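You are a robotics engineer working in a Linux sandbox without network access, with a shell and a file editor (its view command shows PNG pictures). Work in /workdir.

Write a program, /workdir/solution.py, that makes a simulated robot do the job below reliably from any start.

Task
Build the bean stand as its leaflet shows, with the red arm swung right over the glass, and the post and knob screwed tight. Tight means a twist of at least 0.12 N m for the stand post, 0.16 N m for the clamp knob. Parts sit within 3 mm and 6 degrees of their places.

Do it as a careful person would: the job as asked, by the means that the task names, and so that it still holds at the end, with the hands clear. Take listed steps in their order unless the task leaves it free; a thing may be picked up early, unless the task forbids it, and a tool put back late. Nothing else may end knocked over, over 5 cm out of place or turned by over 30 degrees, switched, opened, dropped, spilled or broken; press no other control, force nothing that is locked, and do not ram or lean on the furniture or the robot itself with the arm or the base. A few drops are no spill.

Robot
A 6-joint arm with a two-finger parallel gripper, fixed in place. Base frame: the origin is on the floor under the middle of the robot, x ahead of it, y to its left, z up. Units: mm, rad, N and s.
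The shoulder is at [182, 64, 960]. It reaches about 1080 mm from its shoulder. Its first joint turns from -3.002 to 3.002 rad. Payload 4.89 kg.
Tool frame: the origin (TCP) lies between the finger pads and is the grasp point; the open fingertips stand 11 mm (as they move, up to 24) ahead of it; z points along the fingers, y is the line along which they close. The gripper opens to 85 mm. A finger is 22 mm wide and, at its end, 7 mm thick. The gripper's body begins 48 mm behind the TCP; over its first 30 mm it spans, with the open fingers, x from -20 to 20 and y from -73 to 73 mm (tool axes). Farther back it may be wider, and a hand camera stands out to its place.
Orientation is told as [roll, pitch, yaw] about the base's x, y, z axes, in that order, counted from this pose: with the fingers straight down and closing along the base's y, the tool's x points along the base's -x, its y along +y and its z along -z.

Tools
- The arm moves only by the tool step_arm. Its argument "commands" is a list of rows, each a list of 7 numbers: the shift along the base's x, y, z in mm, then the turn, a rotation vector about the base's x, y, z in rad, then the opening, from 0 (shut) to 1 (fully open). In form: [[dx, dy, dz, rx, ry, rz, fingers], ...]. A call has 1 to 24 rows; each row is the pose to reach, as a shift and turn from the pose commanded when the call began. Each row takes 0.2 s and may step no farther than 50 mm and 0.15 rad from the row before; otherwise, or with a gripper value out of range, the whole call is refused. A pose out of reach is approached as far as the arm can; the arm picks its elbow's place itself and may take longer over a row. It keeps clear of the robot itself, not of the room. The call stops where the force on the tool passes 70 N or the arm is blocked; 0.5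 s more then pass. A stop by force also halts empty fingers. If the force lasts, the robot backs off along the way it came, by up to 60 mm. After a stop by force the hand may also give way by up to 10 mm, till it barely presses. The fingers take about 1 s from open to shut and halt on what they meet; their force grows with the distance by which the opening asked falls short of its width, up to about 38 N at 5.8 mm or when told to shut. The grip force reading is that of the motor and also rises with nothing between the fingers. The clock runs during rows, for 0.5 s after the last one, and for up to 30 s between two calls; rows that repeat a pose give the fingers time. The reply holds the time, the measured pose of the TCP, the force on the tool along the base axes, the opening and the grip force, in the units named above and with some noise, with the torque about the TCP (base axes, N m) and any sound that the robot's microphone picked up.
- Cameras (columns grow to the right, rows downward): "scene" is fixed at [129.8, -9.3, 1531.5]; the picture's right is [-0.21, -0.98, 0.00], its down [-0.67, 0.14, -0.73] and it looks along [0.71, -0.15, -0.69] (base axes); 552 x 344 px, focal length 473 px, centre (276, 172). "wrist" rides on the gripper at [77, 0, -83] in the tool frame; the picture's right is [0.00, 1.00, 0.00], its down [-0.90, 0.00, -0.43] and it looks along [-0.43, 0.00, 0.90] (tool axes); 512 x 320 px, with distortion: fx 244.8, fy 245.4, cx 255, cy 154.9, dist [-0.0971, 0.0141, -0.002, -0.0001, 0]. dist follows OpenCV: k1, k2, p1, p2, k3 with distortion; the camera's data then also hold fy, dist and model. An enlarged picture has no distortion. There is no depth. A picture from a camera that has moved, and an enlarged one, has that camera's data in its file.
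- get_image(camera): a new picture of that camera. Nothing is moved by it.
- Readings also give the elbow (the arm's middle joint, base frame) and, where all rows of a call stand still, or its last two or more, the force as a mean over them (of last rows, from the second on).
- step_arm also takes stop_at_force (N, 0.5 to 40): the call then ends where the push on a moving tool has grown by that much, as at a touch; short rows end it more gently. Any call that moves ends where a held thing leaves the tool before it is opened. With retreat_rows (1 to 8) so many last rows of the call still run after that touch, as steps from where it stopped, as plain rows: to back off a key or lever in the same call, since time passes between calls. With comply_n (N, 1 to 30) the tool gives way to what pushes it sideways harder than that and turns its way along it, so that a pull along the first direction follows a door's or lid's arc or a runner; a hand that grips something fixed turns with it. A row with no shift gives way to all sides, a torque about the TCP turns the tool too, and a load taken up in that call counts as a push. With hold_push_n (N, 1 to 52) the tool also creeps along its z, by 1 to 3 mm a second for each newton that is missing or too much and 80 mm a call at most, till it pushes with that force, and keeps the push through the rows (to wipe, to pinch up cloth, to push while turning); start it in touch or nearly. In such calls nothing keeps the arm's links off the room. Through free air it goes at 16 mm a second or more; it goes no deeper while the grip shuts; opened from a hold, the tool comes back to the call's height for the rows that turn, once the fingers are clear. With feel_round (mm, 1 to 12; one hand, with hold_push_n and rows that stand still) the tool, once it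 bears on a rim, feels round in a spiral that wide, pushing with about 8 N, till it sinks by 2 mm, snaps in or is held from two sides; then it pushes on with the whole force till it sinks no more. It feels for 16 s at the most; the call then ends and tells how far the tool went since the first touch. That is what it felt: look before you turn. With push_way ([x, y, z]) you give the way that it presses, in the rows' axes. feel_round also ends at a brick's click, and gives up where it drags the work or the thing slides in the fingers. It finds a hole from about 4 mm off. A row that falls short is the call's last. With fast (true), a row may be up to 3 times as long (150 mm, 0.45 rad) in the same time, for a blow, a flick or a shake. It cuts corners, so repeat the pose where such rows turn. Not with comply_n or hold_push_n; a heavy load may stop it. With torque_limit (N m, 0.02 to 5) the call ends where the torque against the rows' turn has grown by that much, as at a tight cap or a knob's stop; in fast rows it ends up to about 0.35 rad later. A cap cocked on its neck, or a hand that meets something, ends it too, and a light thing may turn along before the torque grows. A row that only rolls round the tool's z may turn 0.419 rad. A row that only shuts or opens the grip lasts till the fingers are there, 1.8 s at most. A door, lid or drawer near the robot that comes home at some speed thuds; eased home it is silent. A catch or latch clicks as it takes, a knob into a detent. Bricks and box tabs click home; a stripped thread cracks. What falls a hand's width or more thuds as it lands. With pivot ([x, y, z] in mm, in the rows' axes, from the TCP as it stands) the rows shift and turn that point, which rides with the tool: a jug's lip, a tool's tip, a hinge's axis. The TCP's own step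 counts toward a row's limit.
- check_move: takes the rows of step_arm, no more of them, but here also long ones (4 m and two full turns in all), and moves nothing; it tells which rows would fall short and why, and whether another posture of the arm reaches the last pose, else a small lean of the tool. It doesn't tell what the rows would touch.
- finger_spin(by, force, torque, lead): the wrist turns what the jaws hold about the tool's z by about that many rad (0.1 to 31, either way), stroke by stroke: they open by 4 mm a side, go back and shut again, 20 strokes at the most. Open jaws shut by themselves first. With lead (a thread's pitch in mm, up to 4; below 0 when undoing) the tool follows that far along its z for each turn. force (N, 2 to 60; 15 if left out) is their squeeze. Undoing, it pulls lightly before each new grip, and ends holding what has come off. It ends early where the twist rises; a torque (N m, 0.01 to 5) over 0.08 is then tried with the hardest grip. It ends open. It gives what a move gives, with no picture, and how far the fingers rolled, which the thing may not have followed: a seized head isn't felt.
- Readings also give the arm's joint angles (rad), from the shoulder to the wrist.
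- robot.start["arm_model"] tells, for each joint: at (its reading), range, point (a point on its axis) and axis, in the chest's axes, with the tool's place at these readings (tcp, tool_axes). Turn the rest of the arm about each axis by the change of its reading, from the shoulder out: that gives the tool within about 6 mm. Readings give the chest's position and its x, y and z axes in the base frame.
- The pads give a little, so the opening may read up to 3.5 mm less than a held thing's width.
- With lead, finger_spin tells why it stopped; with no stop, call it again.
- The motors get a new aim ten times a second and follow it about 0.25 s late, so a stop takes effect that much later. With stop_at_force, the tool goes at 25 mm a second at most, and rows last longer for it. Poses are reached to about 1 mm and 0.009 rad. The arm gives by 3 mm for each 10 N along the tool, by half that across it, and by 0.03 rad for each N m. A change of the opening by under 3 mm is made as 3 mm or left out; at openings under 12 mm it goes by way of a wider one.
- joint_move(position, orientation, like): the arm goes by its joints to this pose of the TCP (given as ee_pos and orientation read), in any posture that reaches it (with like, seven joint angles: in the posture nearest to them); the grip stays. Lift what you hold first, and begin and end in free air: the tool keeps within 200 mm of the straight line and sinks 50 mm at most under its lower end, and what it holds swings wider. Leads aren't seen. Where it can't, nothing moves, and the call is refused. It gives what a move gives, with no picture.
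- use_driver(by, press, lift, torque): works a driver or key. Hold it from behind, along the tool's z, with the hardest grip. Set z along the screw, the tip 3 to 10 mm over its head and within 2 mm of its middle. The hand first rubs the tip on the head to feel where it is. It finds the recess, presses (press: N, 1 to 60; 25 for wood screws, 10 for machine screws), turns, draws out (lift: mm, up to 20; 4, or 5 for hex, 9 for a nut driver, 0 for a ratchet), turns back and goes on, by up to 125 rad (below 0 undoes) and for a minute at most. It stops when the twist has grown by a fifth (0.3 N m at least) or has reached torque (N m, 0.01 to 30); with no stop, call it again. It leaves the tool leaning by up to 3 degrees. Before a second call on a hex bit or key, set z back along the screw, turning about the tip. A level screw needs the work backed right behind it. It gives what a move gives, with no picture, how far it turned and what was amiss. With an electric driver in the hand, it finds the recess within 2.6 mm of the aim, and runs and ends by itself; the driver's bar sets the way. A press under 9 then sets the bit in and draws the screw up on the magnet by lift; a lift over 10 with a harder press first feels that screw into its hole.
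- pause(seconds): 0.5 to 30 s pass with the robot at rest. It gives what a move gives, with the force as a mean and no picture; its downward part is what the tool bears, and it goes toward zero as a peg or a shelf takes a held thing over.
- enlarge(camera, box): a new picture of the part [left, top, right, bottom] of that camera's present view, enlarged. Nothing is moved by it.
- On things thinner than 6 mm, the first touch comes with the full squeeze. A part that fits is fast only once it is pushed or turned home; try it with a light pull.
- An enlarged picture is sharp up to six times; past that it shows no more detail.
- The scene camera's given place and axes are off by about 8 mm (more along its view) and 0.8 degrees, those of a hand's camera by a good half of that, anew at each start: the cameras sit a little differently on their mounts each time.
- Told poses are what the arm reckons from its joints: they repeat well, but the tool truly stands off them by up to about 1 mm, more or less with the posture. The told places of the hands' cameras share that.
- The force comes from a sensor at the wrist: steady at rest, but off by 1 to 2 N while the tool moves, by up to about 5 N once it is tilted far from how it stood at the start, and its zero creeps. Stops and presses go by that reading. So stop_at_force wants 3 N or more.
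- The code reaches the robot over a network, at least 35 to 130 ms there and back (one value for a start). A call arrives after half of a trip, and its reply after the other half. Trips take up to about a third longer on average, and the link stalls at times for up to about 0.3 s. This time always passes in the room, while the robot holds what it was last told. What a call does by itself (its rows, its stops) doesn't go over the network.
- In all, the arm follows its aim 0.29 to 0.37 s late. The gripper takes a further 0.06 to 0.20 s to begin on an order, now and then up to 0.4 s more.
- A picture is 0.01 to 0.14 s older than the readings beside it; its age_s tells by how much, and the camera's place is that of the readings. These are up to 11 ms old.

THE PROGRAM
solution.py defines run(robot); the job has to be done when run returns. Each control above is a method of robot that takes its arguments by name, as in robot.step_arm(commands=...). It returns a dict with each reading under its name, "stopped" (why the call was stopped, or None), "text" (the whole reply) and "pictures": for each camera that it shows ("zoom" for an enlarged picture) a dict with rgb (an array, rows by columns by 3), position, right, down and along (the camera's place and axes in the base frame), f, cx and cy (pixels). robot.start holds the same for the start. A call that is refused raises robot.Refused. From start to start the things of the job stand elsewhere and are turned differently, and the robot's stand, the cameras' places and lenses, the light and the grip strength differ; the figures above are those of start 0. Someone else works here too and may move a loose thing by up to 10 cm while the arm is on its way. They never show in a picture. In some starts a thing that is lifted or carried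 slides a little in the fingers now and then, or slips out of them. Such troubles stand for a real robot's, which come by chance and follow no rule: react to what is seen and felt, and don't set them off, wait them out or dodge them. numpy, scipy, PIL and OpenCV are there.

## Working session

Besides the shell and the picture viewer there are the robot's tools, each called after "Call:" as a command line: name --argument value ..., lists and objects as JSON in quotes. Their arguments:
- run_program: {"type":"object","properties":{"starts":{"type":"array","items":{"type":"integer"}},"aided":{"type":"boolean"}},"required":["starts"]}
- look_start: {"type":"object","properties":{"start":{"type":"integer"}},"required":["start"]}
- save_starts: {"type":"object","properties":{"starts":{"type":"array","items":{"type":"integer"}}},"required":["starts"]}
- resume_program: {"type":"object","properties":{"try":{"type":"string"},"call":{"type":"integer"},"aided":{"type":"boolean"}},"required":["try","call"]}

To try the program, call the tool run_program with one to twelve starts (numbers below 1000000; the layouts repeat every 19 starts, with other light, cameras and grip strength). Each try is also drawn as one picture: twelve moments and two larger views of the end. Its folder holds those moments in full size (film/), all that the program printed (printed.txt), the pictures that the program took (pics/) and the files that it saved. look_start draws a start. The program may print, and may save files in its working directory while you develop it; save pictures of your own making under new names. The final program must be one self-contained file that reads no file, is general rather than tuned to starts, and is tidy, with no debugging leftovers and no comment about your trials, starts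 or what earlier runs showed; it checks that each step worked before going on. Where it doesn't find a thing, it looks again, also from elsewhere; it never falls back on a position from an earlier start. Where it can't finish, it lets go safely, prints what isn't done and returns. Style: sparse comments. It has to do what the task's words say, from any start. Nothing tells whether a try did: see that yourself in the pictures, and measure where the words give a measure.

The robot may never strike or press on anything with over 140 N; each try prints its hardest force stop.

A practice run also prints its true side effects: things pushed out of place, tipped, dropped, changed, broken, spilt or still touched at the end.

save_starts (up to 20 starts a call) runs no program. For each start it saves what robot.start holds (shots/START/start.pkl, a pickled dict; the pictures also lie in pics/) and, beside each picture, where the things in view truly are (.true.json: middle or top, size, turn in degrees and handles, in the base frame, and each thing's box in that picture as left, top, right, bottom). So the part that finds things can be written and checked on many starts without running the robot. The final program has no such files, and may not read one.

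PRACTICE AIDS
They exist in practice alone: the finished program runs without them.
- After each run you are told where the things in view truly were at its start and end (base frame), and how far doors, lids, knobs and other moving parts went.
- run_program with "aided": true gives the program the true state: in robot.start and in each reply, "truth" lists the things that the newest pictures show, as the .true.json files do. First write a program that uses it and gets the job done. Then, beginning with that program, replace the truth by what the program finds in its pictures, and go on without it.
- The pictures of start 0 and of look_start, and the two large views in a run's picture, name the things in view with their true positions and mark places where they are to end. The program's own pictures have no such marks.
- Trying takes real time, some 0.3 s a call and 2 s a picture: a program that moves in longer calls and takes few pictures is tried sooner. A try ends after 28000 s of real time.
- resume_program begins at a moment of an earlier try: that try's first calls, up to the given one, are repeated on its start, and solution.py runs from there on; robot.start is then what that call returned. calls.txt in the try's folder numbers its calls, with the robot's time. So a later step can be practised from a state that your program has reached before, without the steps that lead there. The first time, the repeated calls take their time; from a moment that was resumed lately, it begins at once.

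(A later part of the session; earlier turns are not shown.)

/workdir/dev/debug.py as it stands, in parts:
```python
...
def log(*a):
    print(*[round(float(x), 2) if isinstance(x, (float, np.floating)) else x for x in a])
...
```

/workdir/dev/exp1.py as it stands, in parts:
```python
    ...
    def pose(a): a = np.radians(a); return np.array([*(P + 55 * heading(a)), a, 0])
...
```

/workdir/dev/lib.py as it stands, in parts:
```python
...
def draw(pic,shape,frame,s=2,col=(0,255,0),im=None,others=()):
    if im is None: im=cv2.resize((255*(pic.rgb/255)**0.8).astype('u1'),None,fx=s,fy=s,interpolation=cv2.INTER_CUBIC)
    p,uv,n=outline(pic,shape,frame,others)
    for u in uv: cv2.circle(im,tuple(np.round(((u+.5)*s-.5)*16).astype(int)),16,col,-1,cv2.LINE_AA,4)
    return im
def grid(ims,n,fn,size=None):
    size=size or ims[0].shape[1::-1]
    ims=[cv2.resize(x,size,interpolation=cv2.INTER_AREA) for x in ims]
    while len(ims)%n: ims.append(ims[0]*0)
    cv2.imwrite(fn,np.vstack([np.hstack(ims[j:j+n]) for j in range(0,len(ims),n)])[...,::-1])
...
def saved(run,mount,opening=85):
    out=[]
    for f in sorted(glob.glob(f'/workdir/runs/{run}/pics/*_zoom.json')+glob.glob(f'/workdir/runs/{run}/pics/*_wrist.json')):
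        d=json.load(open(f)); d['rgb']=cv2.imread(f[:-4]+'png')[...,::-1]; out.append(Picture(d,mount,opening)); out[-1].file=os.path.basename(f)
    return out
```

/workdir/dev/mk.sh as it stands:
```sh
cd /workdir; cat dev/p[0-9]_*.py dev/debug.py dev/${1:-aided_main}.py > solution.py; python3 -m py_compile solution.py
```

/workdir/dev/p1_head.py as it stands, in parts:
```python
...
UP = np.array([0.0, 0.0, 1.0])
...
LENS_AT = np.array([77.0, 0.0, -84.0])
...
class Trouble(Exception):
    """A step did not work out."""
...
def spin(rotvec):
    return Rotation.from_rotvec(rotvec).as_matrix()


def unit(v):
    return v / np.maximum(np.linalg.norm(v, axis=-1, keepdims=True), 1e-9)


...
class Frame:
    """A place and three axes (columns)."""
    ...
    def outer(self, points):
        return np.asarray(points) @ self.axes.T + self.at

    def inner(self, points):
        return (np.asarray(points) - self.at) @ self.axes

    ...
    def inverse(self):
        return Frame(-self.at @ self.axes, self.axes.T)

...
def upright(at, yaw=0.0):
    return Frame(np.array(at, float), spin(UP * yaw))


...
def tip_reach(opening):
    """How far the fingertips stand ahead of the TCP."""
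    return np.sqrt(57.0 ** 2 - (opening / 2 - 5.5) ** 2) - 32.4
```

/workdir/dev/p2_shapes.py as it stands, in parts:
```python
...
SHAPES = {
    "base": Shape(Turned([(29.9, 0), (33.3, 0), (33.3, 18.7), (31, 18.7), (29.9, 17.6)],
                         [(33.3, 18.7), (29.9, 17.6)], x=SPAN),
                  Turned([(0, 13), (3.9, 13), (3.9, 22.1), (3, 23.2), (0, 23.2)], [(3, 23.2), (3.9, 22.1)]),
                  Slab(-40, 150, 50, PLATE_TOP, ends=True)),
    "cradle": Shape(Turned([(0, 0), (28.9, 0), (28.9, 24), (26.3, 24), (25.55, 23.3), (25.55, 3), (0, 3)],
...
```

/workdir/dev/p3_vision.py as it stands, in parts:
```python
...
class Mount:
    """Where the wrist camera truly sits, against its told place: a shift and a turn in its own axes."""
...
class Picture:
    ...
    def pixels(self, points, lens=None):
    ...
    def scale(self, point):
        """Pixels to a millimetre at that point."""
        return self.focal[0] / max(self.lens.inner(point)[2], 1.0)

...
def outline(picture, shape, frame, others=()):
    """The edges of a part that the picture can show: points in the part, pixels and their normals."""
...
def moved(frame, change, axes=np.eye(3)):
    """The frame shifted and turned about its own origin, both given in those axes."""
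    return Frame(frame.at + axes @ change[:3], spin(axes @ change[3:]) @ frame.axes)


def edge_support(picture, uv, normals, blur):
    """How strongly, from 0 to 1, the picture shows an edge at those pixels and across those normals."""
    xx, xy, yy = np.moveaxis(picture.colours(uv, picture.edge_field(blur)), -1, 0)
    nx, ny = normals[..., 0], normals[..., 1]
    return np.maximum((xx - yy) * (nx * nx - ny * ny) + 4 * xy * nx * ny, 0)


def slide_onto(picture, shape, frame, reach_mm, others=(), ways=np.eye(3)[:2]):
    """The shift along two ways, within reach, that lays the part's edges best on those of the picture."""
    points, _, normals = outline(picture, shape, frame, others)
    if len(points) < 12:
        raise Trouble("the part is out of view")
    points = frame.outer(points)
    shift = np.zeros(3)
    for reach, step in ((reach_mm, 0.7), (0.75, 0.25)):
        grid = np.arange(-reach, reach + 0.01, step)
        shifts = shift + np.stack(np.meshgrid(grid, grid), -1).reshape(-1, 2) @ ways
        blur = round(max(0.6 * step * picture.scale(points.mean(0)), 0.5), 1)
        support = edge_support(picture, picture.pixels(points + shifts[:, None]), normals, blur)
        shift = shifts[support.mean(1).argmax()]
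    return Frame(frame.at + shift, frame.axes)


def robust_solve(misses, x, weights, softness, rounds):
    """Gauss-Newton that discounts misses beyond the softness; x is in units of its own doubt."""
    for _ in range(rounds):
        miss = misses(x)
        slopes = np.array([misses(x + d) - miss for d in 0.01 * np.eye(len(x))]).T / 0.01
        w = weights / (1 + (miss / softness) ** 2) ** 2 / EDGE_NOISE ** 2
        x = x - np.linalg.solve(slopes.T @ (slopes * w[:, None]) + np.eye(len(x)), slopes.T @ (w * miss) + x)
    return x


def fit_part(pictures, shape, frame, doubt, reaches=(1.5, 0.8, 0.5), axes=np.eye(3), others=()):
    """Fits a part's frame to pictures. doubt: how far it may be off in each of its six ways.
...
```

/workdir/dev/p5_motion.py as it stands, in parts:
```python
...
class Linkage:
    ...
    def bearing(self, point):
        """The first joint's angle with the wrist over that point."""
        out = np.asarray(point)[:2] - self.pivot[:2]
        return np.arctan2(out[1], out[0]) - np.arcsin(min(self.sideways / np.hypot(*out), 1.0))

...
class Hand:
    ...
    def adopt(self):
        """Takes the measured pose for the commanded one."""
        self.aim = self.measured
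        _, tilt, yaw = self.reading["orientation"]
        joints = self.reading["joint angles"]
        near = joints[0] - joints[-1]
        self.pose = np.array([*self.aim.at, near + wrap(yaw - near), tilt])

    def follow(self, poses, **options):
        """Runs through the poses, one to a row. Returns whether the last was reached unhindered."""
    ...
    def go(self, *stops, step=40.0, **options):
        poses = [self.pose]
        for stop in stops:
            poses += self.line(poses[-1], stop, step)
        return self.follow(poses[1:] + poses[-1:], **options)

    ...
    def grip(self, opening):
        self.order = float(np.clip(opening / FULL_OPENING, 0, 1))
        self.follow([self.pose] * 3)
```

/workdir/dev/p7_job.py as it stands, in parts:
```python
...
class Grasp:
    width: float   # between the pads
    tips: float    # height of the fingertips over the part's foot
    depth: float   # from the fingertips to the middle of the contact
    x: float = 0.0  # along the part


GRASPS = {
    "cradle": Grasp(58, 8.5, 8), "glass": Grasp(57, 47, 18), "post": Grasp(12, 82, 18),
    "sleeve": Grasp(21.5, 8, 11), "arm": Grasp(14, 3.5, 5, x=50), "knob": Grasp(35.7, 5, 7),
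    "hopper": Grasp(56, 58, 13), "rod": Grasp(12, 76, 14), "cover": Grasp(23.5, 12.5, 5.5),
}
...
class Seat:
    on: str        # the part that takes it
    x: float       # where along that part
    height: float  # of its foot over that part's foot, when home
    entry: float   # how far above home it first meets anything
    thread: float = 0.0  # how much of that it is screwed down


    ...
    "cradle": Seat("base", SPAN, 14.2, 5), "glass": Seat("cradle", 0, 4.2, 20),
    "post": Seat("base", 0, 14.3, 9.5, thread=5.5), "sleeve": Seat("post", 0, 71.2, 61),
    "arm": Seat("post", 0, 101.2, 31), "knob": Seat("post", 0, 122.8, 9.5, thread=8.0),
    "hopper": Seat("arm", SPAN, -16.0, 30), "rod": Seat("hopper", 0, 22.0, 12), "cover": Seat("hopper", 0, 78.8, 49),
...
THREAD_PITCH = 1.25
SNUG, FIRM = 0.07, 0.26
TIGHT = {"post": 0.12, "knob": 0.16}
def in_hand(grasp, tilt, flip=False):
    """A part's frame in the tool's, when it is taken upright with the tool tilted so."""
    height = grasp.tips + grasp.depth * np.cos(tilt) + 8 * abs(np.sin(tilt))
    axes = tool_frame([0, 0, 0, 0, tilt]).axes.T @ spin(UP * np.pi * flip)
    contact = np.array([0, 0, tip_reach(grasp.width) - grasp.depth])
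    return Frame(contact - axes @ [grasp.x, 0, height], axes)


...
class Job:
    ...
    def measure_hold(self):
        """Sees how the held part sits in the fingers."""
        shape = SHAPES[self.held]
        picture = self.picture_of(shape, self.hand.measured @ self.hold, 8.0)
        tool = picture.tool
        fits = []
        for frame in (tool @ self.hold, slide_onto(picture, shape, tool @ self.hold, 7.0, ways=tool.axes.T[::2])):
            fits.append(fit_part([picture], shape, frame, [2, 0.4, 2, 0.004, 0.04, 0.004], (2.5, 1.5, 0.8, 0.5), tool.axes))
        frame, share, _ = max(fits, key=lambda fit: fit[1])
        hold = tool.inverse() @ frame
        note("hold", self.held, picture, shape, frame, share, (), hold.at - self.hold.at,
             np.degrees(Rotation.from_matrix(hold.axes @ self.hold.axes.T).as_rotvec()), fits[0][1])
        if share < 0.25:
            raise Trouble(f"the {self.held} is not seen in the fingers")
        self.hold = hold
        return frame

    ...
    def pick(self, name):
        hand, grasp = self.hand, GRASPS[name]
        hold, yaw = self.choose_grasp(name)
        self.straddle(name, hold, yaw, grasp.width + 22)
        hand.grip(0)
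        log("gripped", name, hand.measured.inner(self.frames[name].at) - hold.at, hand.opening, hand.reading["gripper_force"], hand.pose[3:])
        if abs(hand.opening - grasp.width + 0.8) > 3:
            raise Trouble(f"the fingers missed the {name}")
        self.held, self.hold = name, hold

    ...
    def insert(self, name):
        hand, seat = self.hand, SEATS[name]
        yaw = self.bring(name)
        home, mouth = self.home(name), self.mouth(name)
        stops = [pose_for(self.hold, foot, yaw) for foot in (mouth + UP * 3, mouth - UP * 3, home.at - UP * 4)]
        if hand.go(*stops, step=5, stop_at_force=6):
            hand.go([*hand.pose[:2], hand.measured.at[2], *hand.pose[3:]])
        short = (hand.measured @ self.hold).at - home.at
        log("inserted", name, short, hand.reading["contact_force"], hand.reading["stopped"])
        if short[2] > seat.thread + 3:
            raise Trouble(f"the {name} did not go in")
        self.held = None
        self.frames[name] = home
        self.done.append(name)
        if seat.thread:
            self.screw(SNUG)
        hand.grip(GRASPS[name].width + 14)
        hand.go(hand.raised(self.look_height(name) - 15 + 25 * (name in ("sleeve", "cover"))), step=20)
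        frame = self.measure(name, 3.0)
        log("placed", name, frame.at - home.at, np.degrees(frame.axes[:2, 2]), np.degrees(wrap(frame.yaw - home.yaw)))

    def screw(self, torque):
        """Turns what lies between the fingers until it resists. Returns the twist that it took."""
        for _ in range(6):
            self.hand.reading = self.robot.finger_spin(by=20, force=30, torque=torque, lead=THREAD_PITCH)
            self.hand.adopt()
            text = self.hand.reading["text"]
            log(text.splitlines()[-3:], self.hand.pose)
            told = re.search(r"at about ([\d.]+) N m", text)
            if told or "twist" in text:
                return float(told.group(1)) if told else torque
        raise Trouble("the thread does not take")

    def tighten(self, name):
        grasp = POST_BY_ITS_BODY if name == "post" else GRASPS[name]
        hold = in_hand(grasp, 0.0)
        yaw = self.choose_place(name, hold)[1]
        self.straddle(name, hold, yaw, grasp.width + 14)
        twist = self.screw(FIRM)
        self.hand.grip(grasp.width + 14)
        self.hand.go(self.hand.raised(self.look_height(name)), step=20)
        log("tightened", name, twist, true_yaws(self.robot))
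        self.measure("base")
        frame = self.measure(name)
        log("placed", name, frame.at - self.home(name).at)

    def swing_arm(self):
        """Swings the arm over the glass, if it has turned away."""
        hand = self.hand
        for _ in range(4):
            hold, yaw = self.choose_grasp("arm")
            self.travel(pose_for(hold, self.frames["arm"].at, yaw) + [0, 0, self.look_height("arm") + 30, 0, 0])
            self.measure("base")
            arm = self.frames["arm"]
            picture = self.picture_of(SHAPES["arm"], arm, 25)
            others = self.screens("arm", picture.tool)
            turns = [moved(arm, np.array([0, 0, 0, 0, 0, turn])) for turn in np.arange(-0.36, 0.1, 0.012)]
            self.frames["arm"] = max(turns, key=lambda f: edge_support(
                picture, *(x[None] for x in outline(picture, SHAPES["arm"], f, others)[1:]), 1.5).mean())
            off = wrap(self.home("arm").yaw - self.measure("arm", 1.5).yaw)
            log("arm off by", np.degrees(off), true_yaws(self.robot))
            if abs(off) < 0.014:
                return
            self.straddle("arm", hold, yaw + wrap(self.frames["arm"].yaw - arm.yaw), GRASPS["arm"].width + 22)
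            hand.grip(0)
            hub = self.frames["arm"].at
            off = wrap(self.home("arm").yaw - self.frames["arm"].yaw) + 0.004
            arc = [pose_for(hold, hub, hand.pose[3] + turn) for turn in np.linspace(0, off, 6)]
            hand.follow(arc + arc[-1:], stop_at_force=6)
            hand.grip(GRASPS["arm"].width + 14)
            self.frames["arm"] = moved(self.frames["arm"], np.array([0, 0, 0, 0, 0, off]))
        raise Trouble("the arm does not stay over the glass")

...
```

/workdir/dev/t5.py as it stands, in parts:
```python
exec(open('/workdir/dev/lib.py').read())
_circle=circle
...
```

View /workdir/v/a.png

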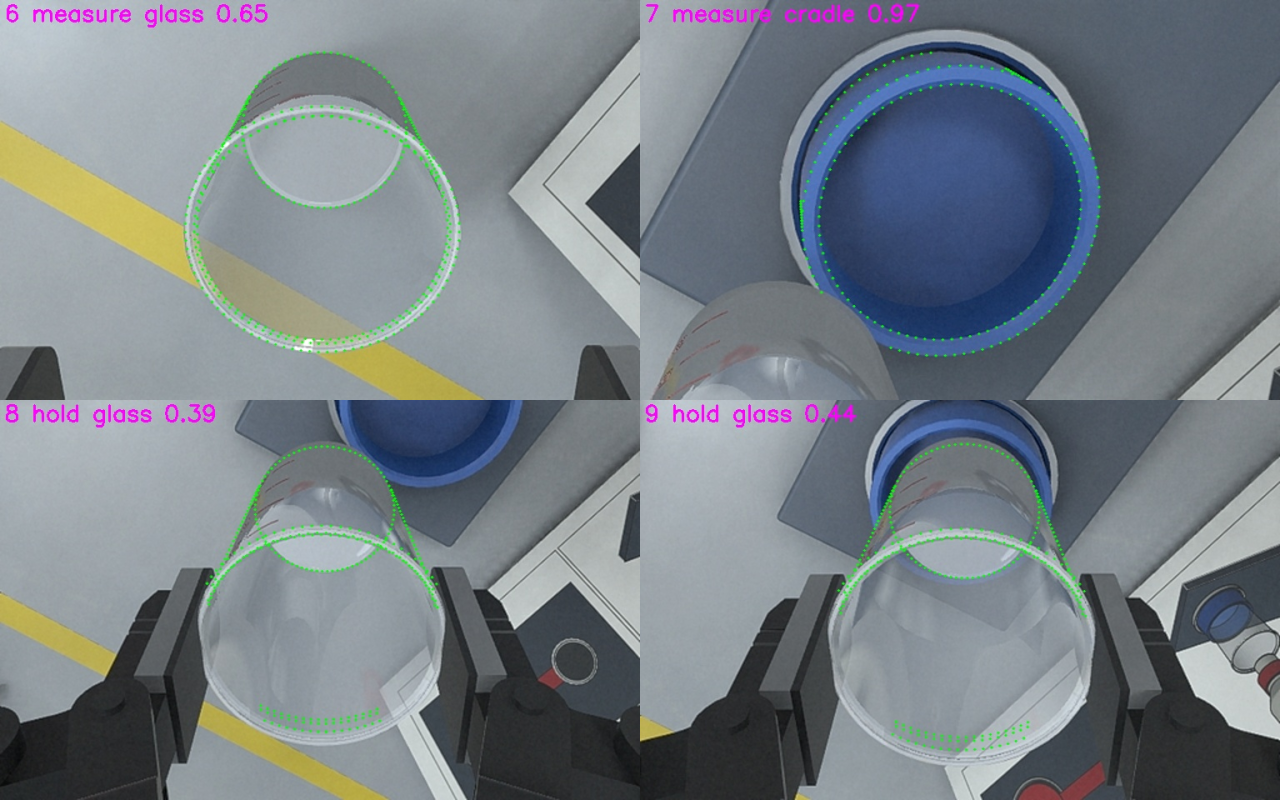

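View /workdir/runs/015_start8/film.png

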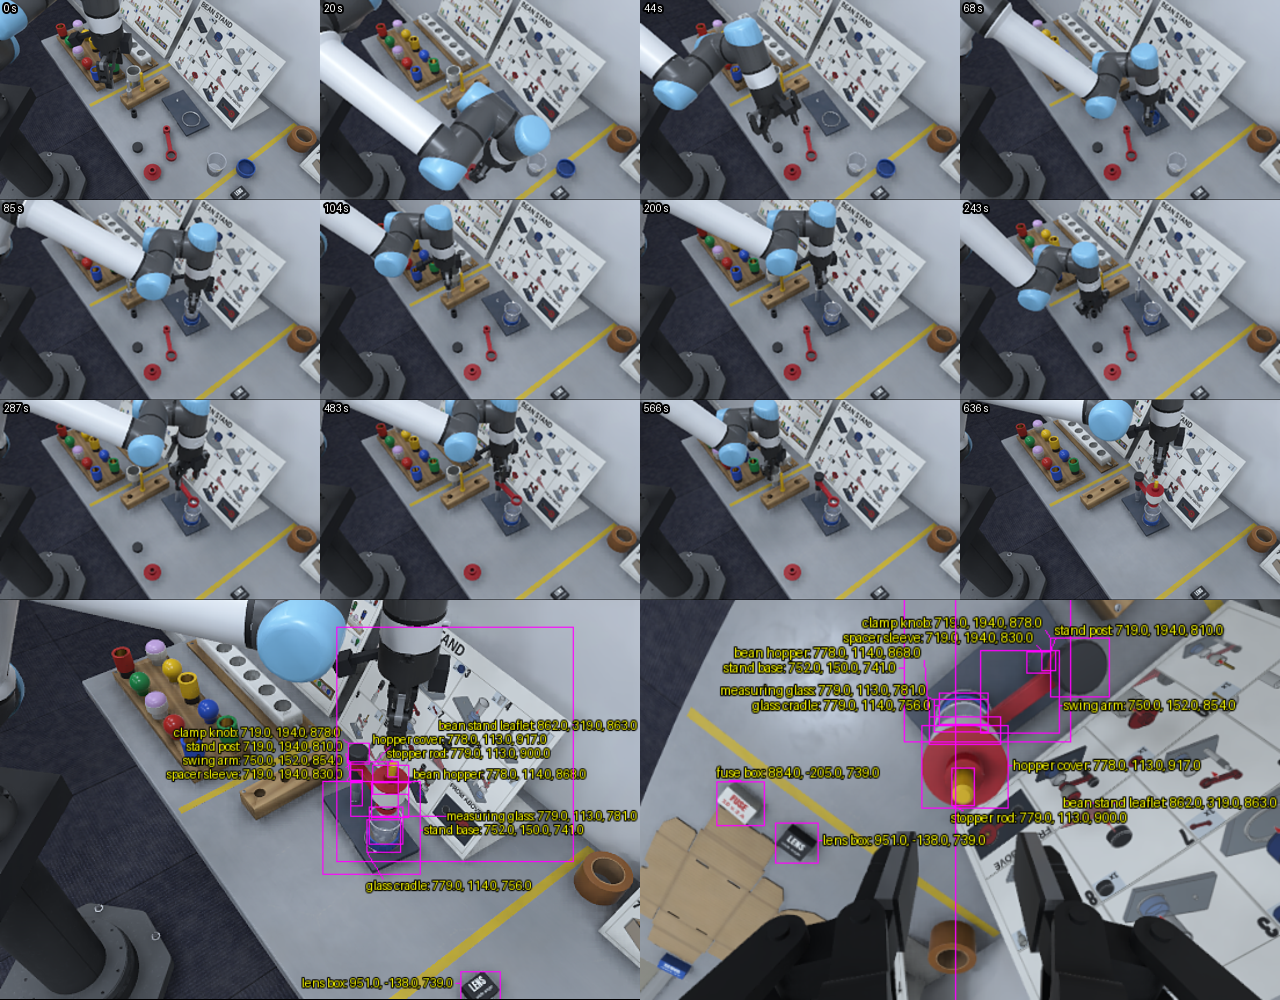

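```bash
cd /workdir; cat > dev/t6.py <<'E'
exec(open('/workdir/dev/lib.py').read())
S=SHAPES['glass']; hold=in_hand(GRASPS['glass'],0)
ims=[]
for run,err,ids in (('015_start4',[1.33,-0.2,-5.66,-0.64,-0.1,-0.15],(8,9)),('015_start8',[-2.31,2.6,9.09,0.41,-0.28,-0.14],(8,9)),('010_start5',[3.61,-3.56,2.65,-0.02,-0.35,0.32],(10,12,13))):
    m=Mount(); m.error=np.r_[err[:3],np.radians(err[3:])]
    P=saved(run,m,58.5)
    P=[p for p in P if 'zoom' in p.file]
    N=sorted(glob.glob(f'/workdir/runs/{run}/n*.jpg'))
    # match notes with pictures by look
    for i in ids:
        ref=cv2.resize(cv2.imread(N[i-1]),(64,40),interpolation=cv2.INTER_AREA)[...,::-1].astype(float)
        p=min(P,key=lambda p:np.abs(cv2.resize(255*(p.rgb/255)**.8,(64,40),interpolation=cv2.INTER_AREA)-ref).mean())
        out=[]
        ray=unit(hold.outer([0,0,60])-LENS_AT)
        for d in (-4,0,4,9):
            f,share,_=fit_part([p],S,p.tool@Frame(hold.at+ray*d,hold.axes),[2,.4,2,.004,.04,.004],(2.5,1.5,.8,.5),p.tool.axes)
            _,uv,n=outline(p,S,f)
            out.append((d,(p.tool.inverse()@f).at-hold.at,round(share,2),round(float(edge_support(p,uv[None],n,0.7).mean()),2)))
            if d==0: ims.append(draw(p,S,f,2))
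        print(run,i,p.file,*out,sep='\n  ')
grid(ims[:6],3,'v/a.png',(620,388))
E
python3 dev/t6.py
```

```text
015_start4
  8
  069_zoom.json
  (-4, array([ 1.11, -0.03, -2.53]), 0.28, 0.37)
  (0, array([-0.17,  0.22,  1.52]), 0.32, 0.45)
  (4, array([-1.38,  0.12,  3.16]), 0.24, 0.43)
  (9, array([-4.98, -0.19,  5.6 ]), 0.29, 0.41)
015_start4
  9
  072_zoom.json
  (-4, array([ 3.15, -0.34, -3.  ]), 0.31, 0.47)
  (0, array([-0.05,  0.24,  1.14]), 0.3, 0.47)
  (4, array([-1.26, -0.08,  3.  ]), 0.31, 0.49)
  (9, array([-3.88, -0.07,  5.59]), 0.27, 0.4)
015_start8
  8
  068_zoom.json
  (-4, array([ 1.  ,  0.04, -2.65]), 0.32, 0.39)
  (0, array([0.05, 0.12, 1.1 ]), 0.34, 0.5)
  (4, array([-0.44,  0.12,  1.86]), 0.28, 0.46)
  (9, array([-2.09,  0.08,  4.6 ]), 0.34, 0.41)
015_start8
  9
  071_zoom.json
  (-4, array([ 3.1 ,  0.04, -3.35]), 0.26, 0.45)
  (0, array([0.17, 0.01, 0.91]), 0.36, 0.55)
  (4, array([-0.34, -0.09,  1.69]), 0.3, 0.48)
  (9, array([-2.02,  0.08,  4.67]), 0.28, 0.39)
010_start5
  10
  067_zoom.json
  (-4, array([ 0.16,  0.18, -2.53]), 0.27, 0.43)
  (0, array([-1.14,  0.03,  1.18]), 0.4, 0.53)
  (4, array([-1.39,  0.  ,  1.63]), 0.39, 0.53)
  (9, array([-3.35, -0.23,  4.53]), 0.28, 0.4)
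010_start5
  12
  071_zoom.json
  (-4, array([ 1.77, -0.21, -2.45]), 0.3, 0.38)
  (0, array([-1.11,  0.09,  1.03]), 0.41, 0.48)
  (4, array([-1.54,  0.19,  1.51]), 0.41, 0.49)
  (9, array([-4.06, -0.41,  5.74]), 0.36, 0.42)
010_start5
  13
  074_zoom.json
  (-4, array([ 4.02,  0.07, -4.47]), 0.32, 0.47)
  (0, array([-1.23, -0.09,  1.33]), 0.46, 0.57)
  (4, array([-1.37, -0.04,  1.44]), 0.46, 0.57)
  (9, array([-3.78, -0.33,  5.11]), 0.34, 0.44)
```

View /workdir/v/a.png

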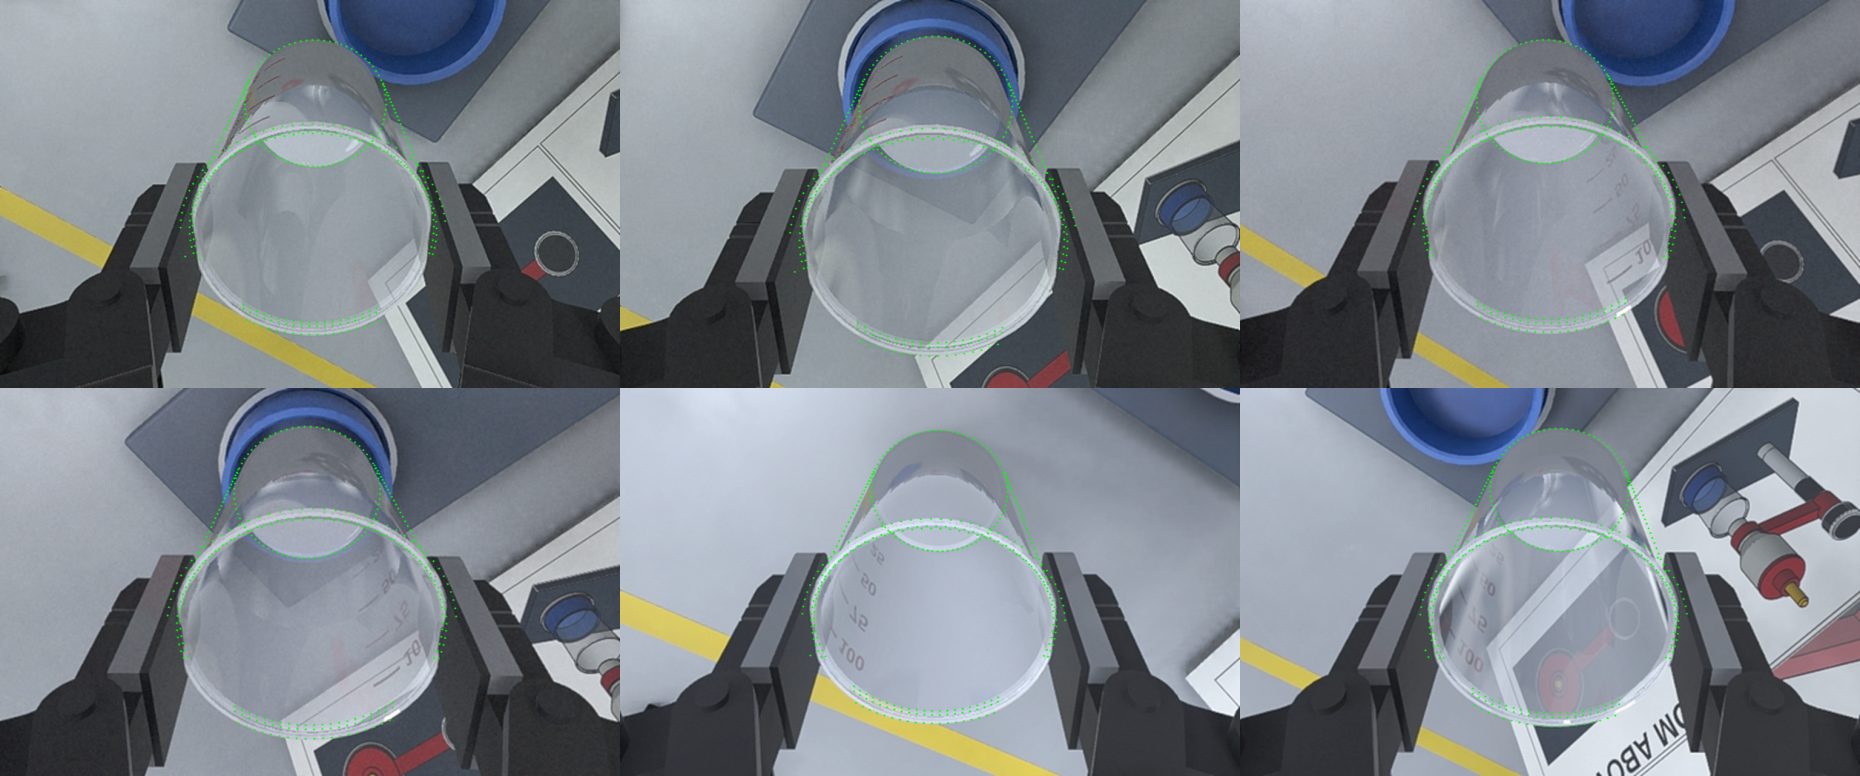

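```bash
cd /workdir; python3 - <<'E'
s=open('dev/p3_vision.py').read()
a=s.index('def slide_onto('); b=s.index('def robust_solve(')
s=s[:a]+'''def combinations(*ticks):
    return np.stack(np.meshgrid(*ticks, indexing="ij"), -1).reshape(-1, len(ticks)).astype(float)


def search(picture, shape, frame, changes, step, others=(), pivot=None, costs=0.0):
    """The frame, after that one of the changes (shift and turn, in the pivot's axes) that suits the picture best."""
    points, _, normals = outline(picture, shape, frame, others)
    if len(points) < 12:
        raise Trouble("the part is out of view")
    pivot = pivot or Frame(frame.at)
    points = pivot.inner(frame.outer(points))
    turns = spin(changes[:, 3:])
    uv = picture.pixels(pivot.outer(points @ turns.transpose(0, 2, 1) + changes[:, None, :3]))
    blur = round(max(0.6 * step * picture.scale(frame.at), 0.5), 1)
    best = np.argmax(edge_support(picture, uv, normals, blur).mean(1) - costs)
    return pivot @ Frame(changes[best, :3], turns[best]) @ pivot.inverse() @ frame


def slide_onto(picture, shape, frame, reach_mm, others=()):
    """The level shift, within reach, that lays the part's edges best on those of the picture."""
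    for reach, step in ((reach_mm, 0.7), (0.75, 0.25)):
        ticks = np.arange(-reach, reach + 0.01, step)
        frame = search(picture, shape, frame, combinations(ticks, ticks, 0, 0, 0, 0), step, others)
    return frame


'''+s[b:]
open('dev/p3_vision.py','w').write(s)

s=open('dev/p7_job.py').read()
a=s.index('        fits = []\n'); b=s.index('        hold = tool.inverse() @ frame\n')
s=s[:a]+'''        grasp = GRASPS[self.held]
        contact = tool @ Frame(UP * (tip_reach(grasp.width) - grasp.depth))
        slides = combinations(np.arange(-3, 3.1), 0, np.arange(-3, 12.1), 0, np.arange(-8, 9) * 0.025, 0)
        costs = np.abs(slides) @ [0.01, 0, 0.004, 0, 0.2, 0]
        frame = search(picture, shape, tool @ self.hold, slides, 1.0, pivot=contact, costs=costs)
        frame, share, _ = fit_part([picture], shape, frame, [1, 0.4, 1, 0.004, 0.02, 0.004], axes=tool.axes)
'''+s[b:]
s=s.replace(".as_rotvec()), fits[0][1])",".as_rotvec()))")
s=s.replace('''            turns = [moved(arm, np.array([0, 0, 0, 0, 0, turn])) for turn in np.arange(-0.36, 0.1, 0.012)]
            self.frames["arm"] = max(turns, key=lambda f: edge_support(
                picture, *(x[None] for x in outline(picture, SHAPES["arm"], f, others)[1:]), 1.5).mean())
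''','''            turns = combinations(0, 0, [-1, 0, 1], 0, [0, 0.025, 0.05], np.arange(-0.3, 0.3, 0.008))
            self.frames["arm"] = search(picture, SHAPES["arm"], upright(arm.at, arm.yaw), turns, 1.2, others,
                                        upright(arm.at, arm.yaw))
''')
s=s.replace('''    x: float = 0.0  # along the part
''','''    x: float = 0.0  # along the part
    shut: float = 0.0  # the opening asked for
''')
s=s.replace('Grasp(57, 47, 18)','Grasp(57, 47, 18, shut=54.5)')
s=s.replace('''        hand.grip(0)
        log("gripped"''','''        hand.grip(grasp.shut)
        log("gripped"''')
s=s.replace('''    thread: float = 0.0  # how much of that it is screwed down''','''    turns: float = 0.0  # of its thread''')
s=s.replace("thread=5.5","turns=3").replace("thread=8.0","turns=6").replace("seat.thread + 3","seat.turns * THREAD_PITCH + 3.5").replace(".thread",".turns")
s=s.replace('''            self.screw(SNUG)
''','''            self.run_down(2 * np.pi * seat.turns - 2.6)
            if name == "knob":
                self.twist(SNUG, 0.04)
''')
a=s.index('    def screw(self'); b=s.index('    def tighten(')
s=s[:a]+'''    def run_down(self, angle):
        """Spins the held part down the free length of its thread."""
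        while angle > 0.3:
            reading = self.robot.finger_spin(by=min(angle, 15.6), force=25, torque=0.08, lead=THREAD_PITCH)
            self.hand.reading = reading
            self.hand.adopt()
            log(reading["text"].splitlines()[-3:], self.hand.pose)
            if "stopped" in reading["text"]:
                return
            angle -= float(reading["fingers rolled"])

    def felt_twist(self):
        return float(np.mean([self.robot.pause(seconds=0.5)["moment"][2] for _ in range(3)]))

    def twist(self, torque, pace, enough=None):
        """Slowly turns what stands between the open fingers until it resists. Returns the twist that it took."""
        hand = self.hand
        opening, enough = hand.opening, enough or torque
        first = self.linkage.bearing(hand.pose) + 1.6
        advance = -pace * np.array([0, 0, THREAD_PITCH / (2 * np.pi), 1, 0])
        for _ in range(3):
            hand.go([*hand.pose[:3], first, 0.0])
            rest, felt = self.felt_twist(), 0.0
            hand.grip(0)
            while hand.pose[3] > first - 3.2:
                free = hand.follow([hand.pose + k * advance for k in range(1, 23)], torque_limit=max(torque - felt, 0.05))
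                before, felt = felt, self.felt_twist() - rest
                log("  twist", hand.pose[3], felt, hand.reading["stopped"], hand.reading["contact_force"])
                if felt > 0.8 * torque or min(before, felt) > enough or (not free and felt > 0.5 * torque):
                    hand.grip(opening)
                    return felt
            hand.grip(opening)
        raise Trouble("the thread does not take")

'''+s[b:]
s=s.replace("twist = self.screw(FIRM)\n        self.hand.grip(grasp.width + 14)\n","twist = self.twist(FIRM, 0.04 if name == 'post' else 0.025, 1.2 * TIGHT[name])\n")
open('dev/p7_job.py','w').write(s)
E
sed -i 's/\.thread/.turns/' dev/aided_main.py; sh dev/mk.sh
```

```text
(no output)
```

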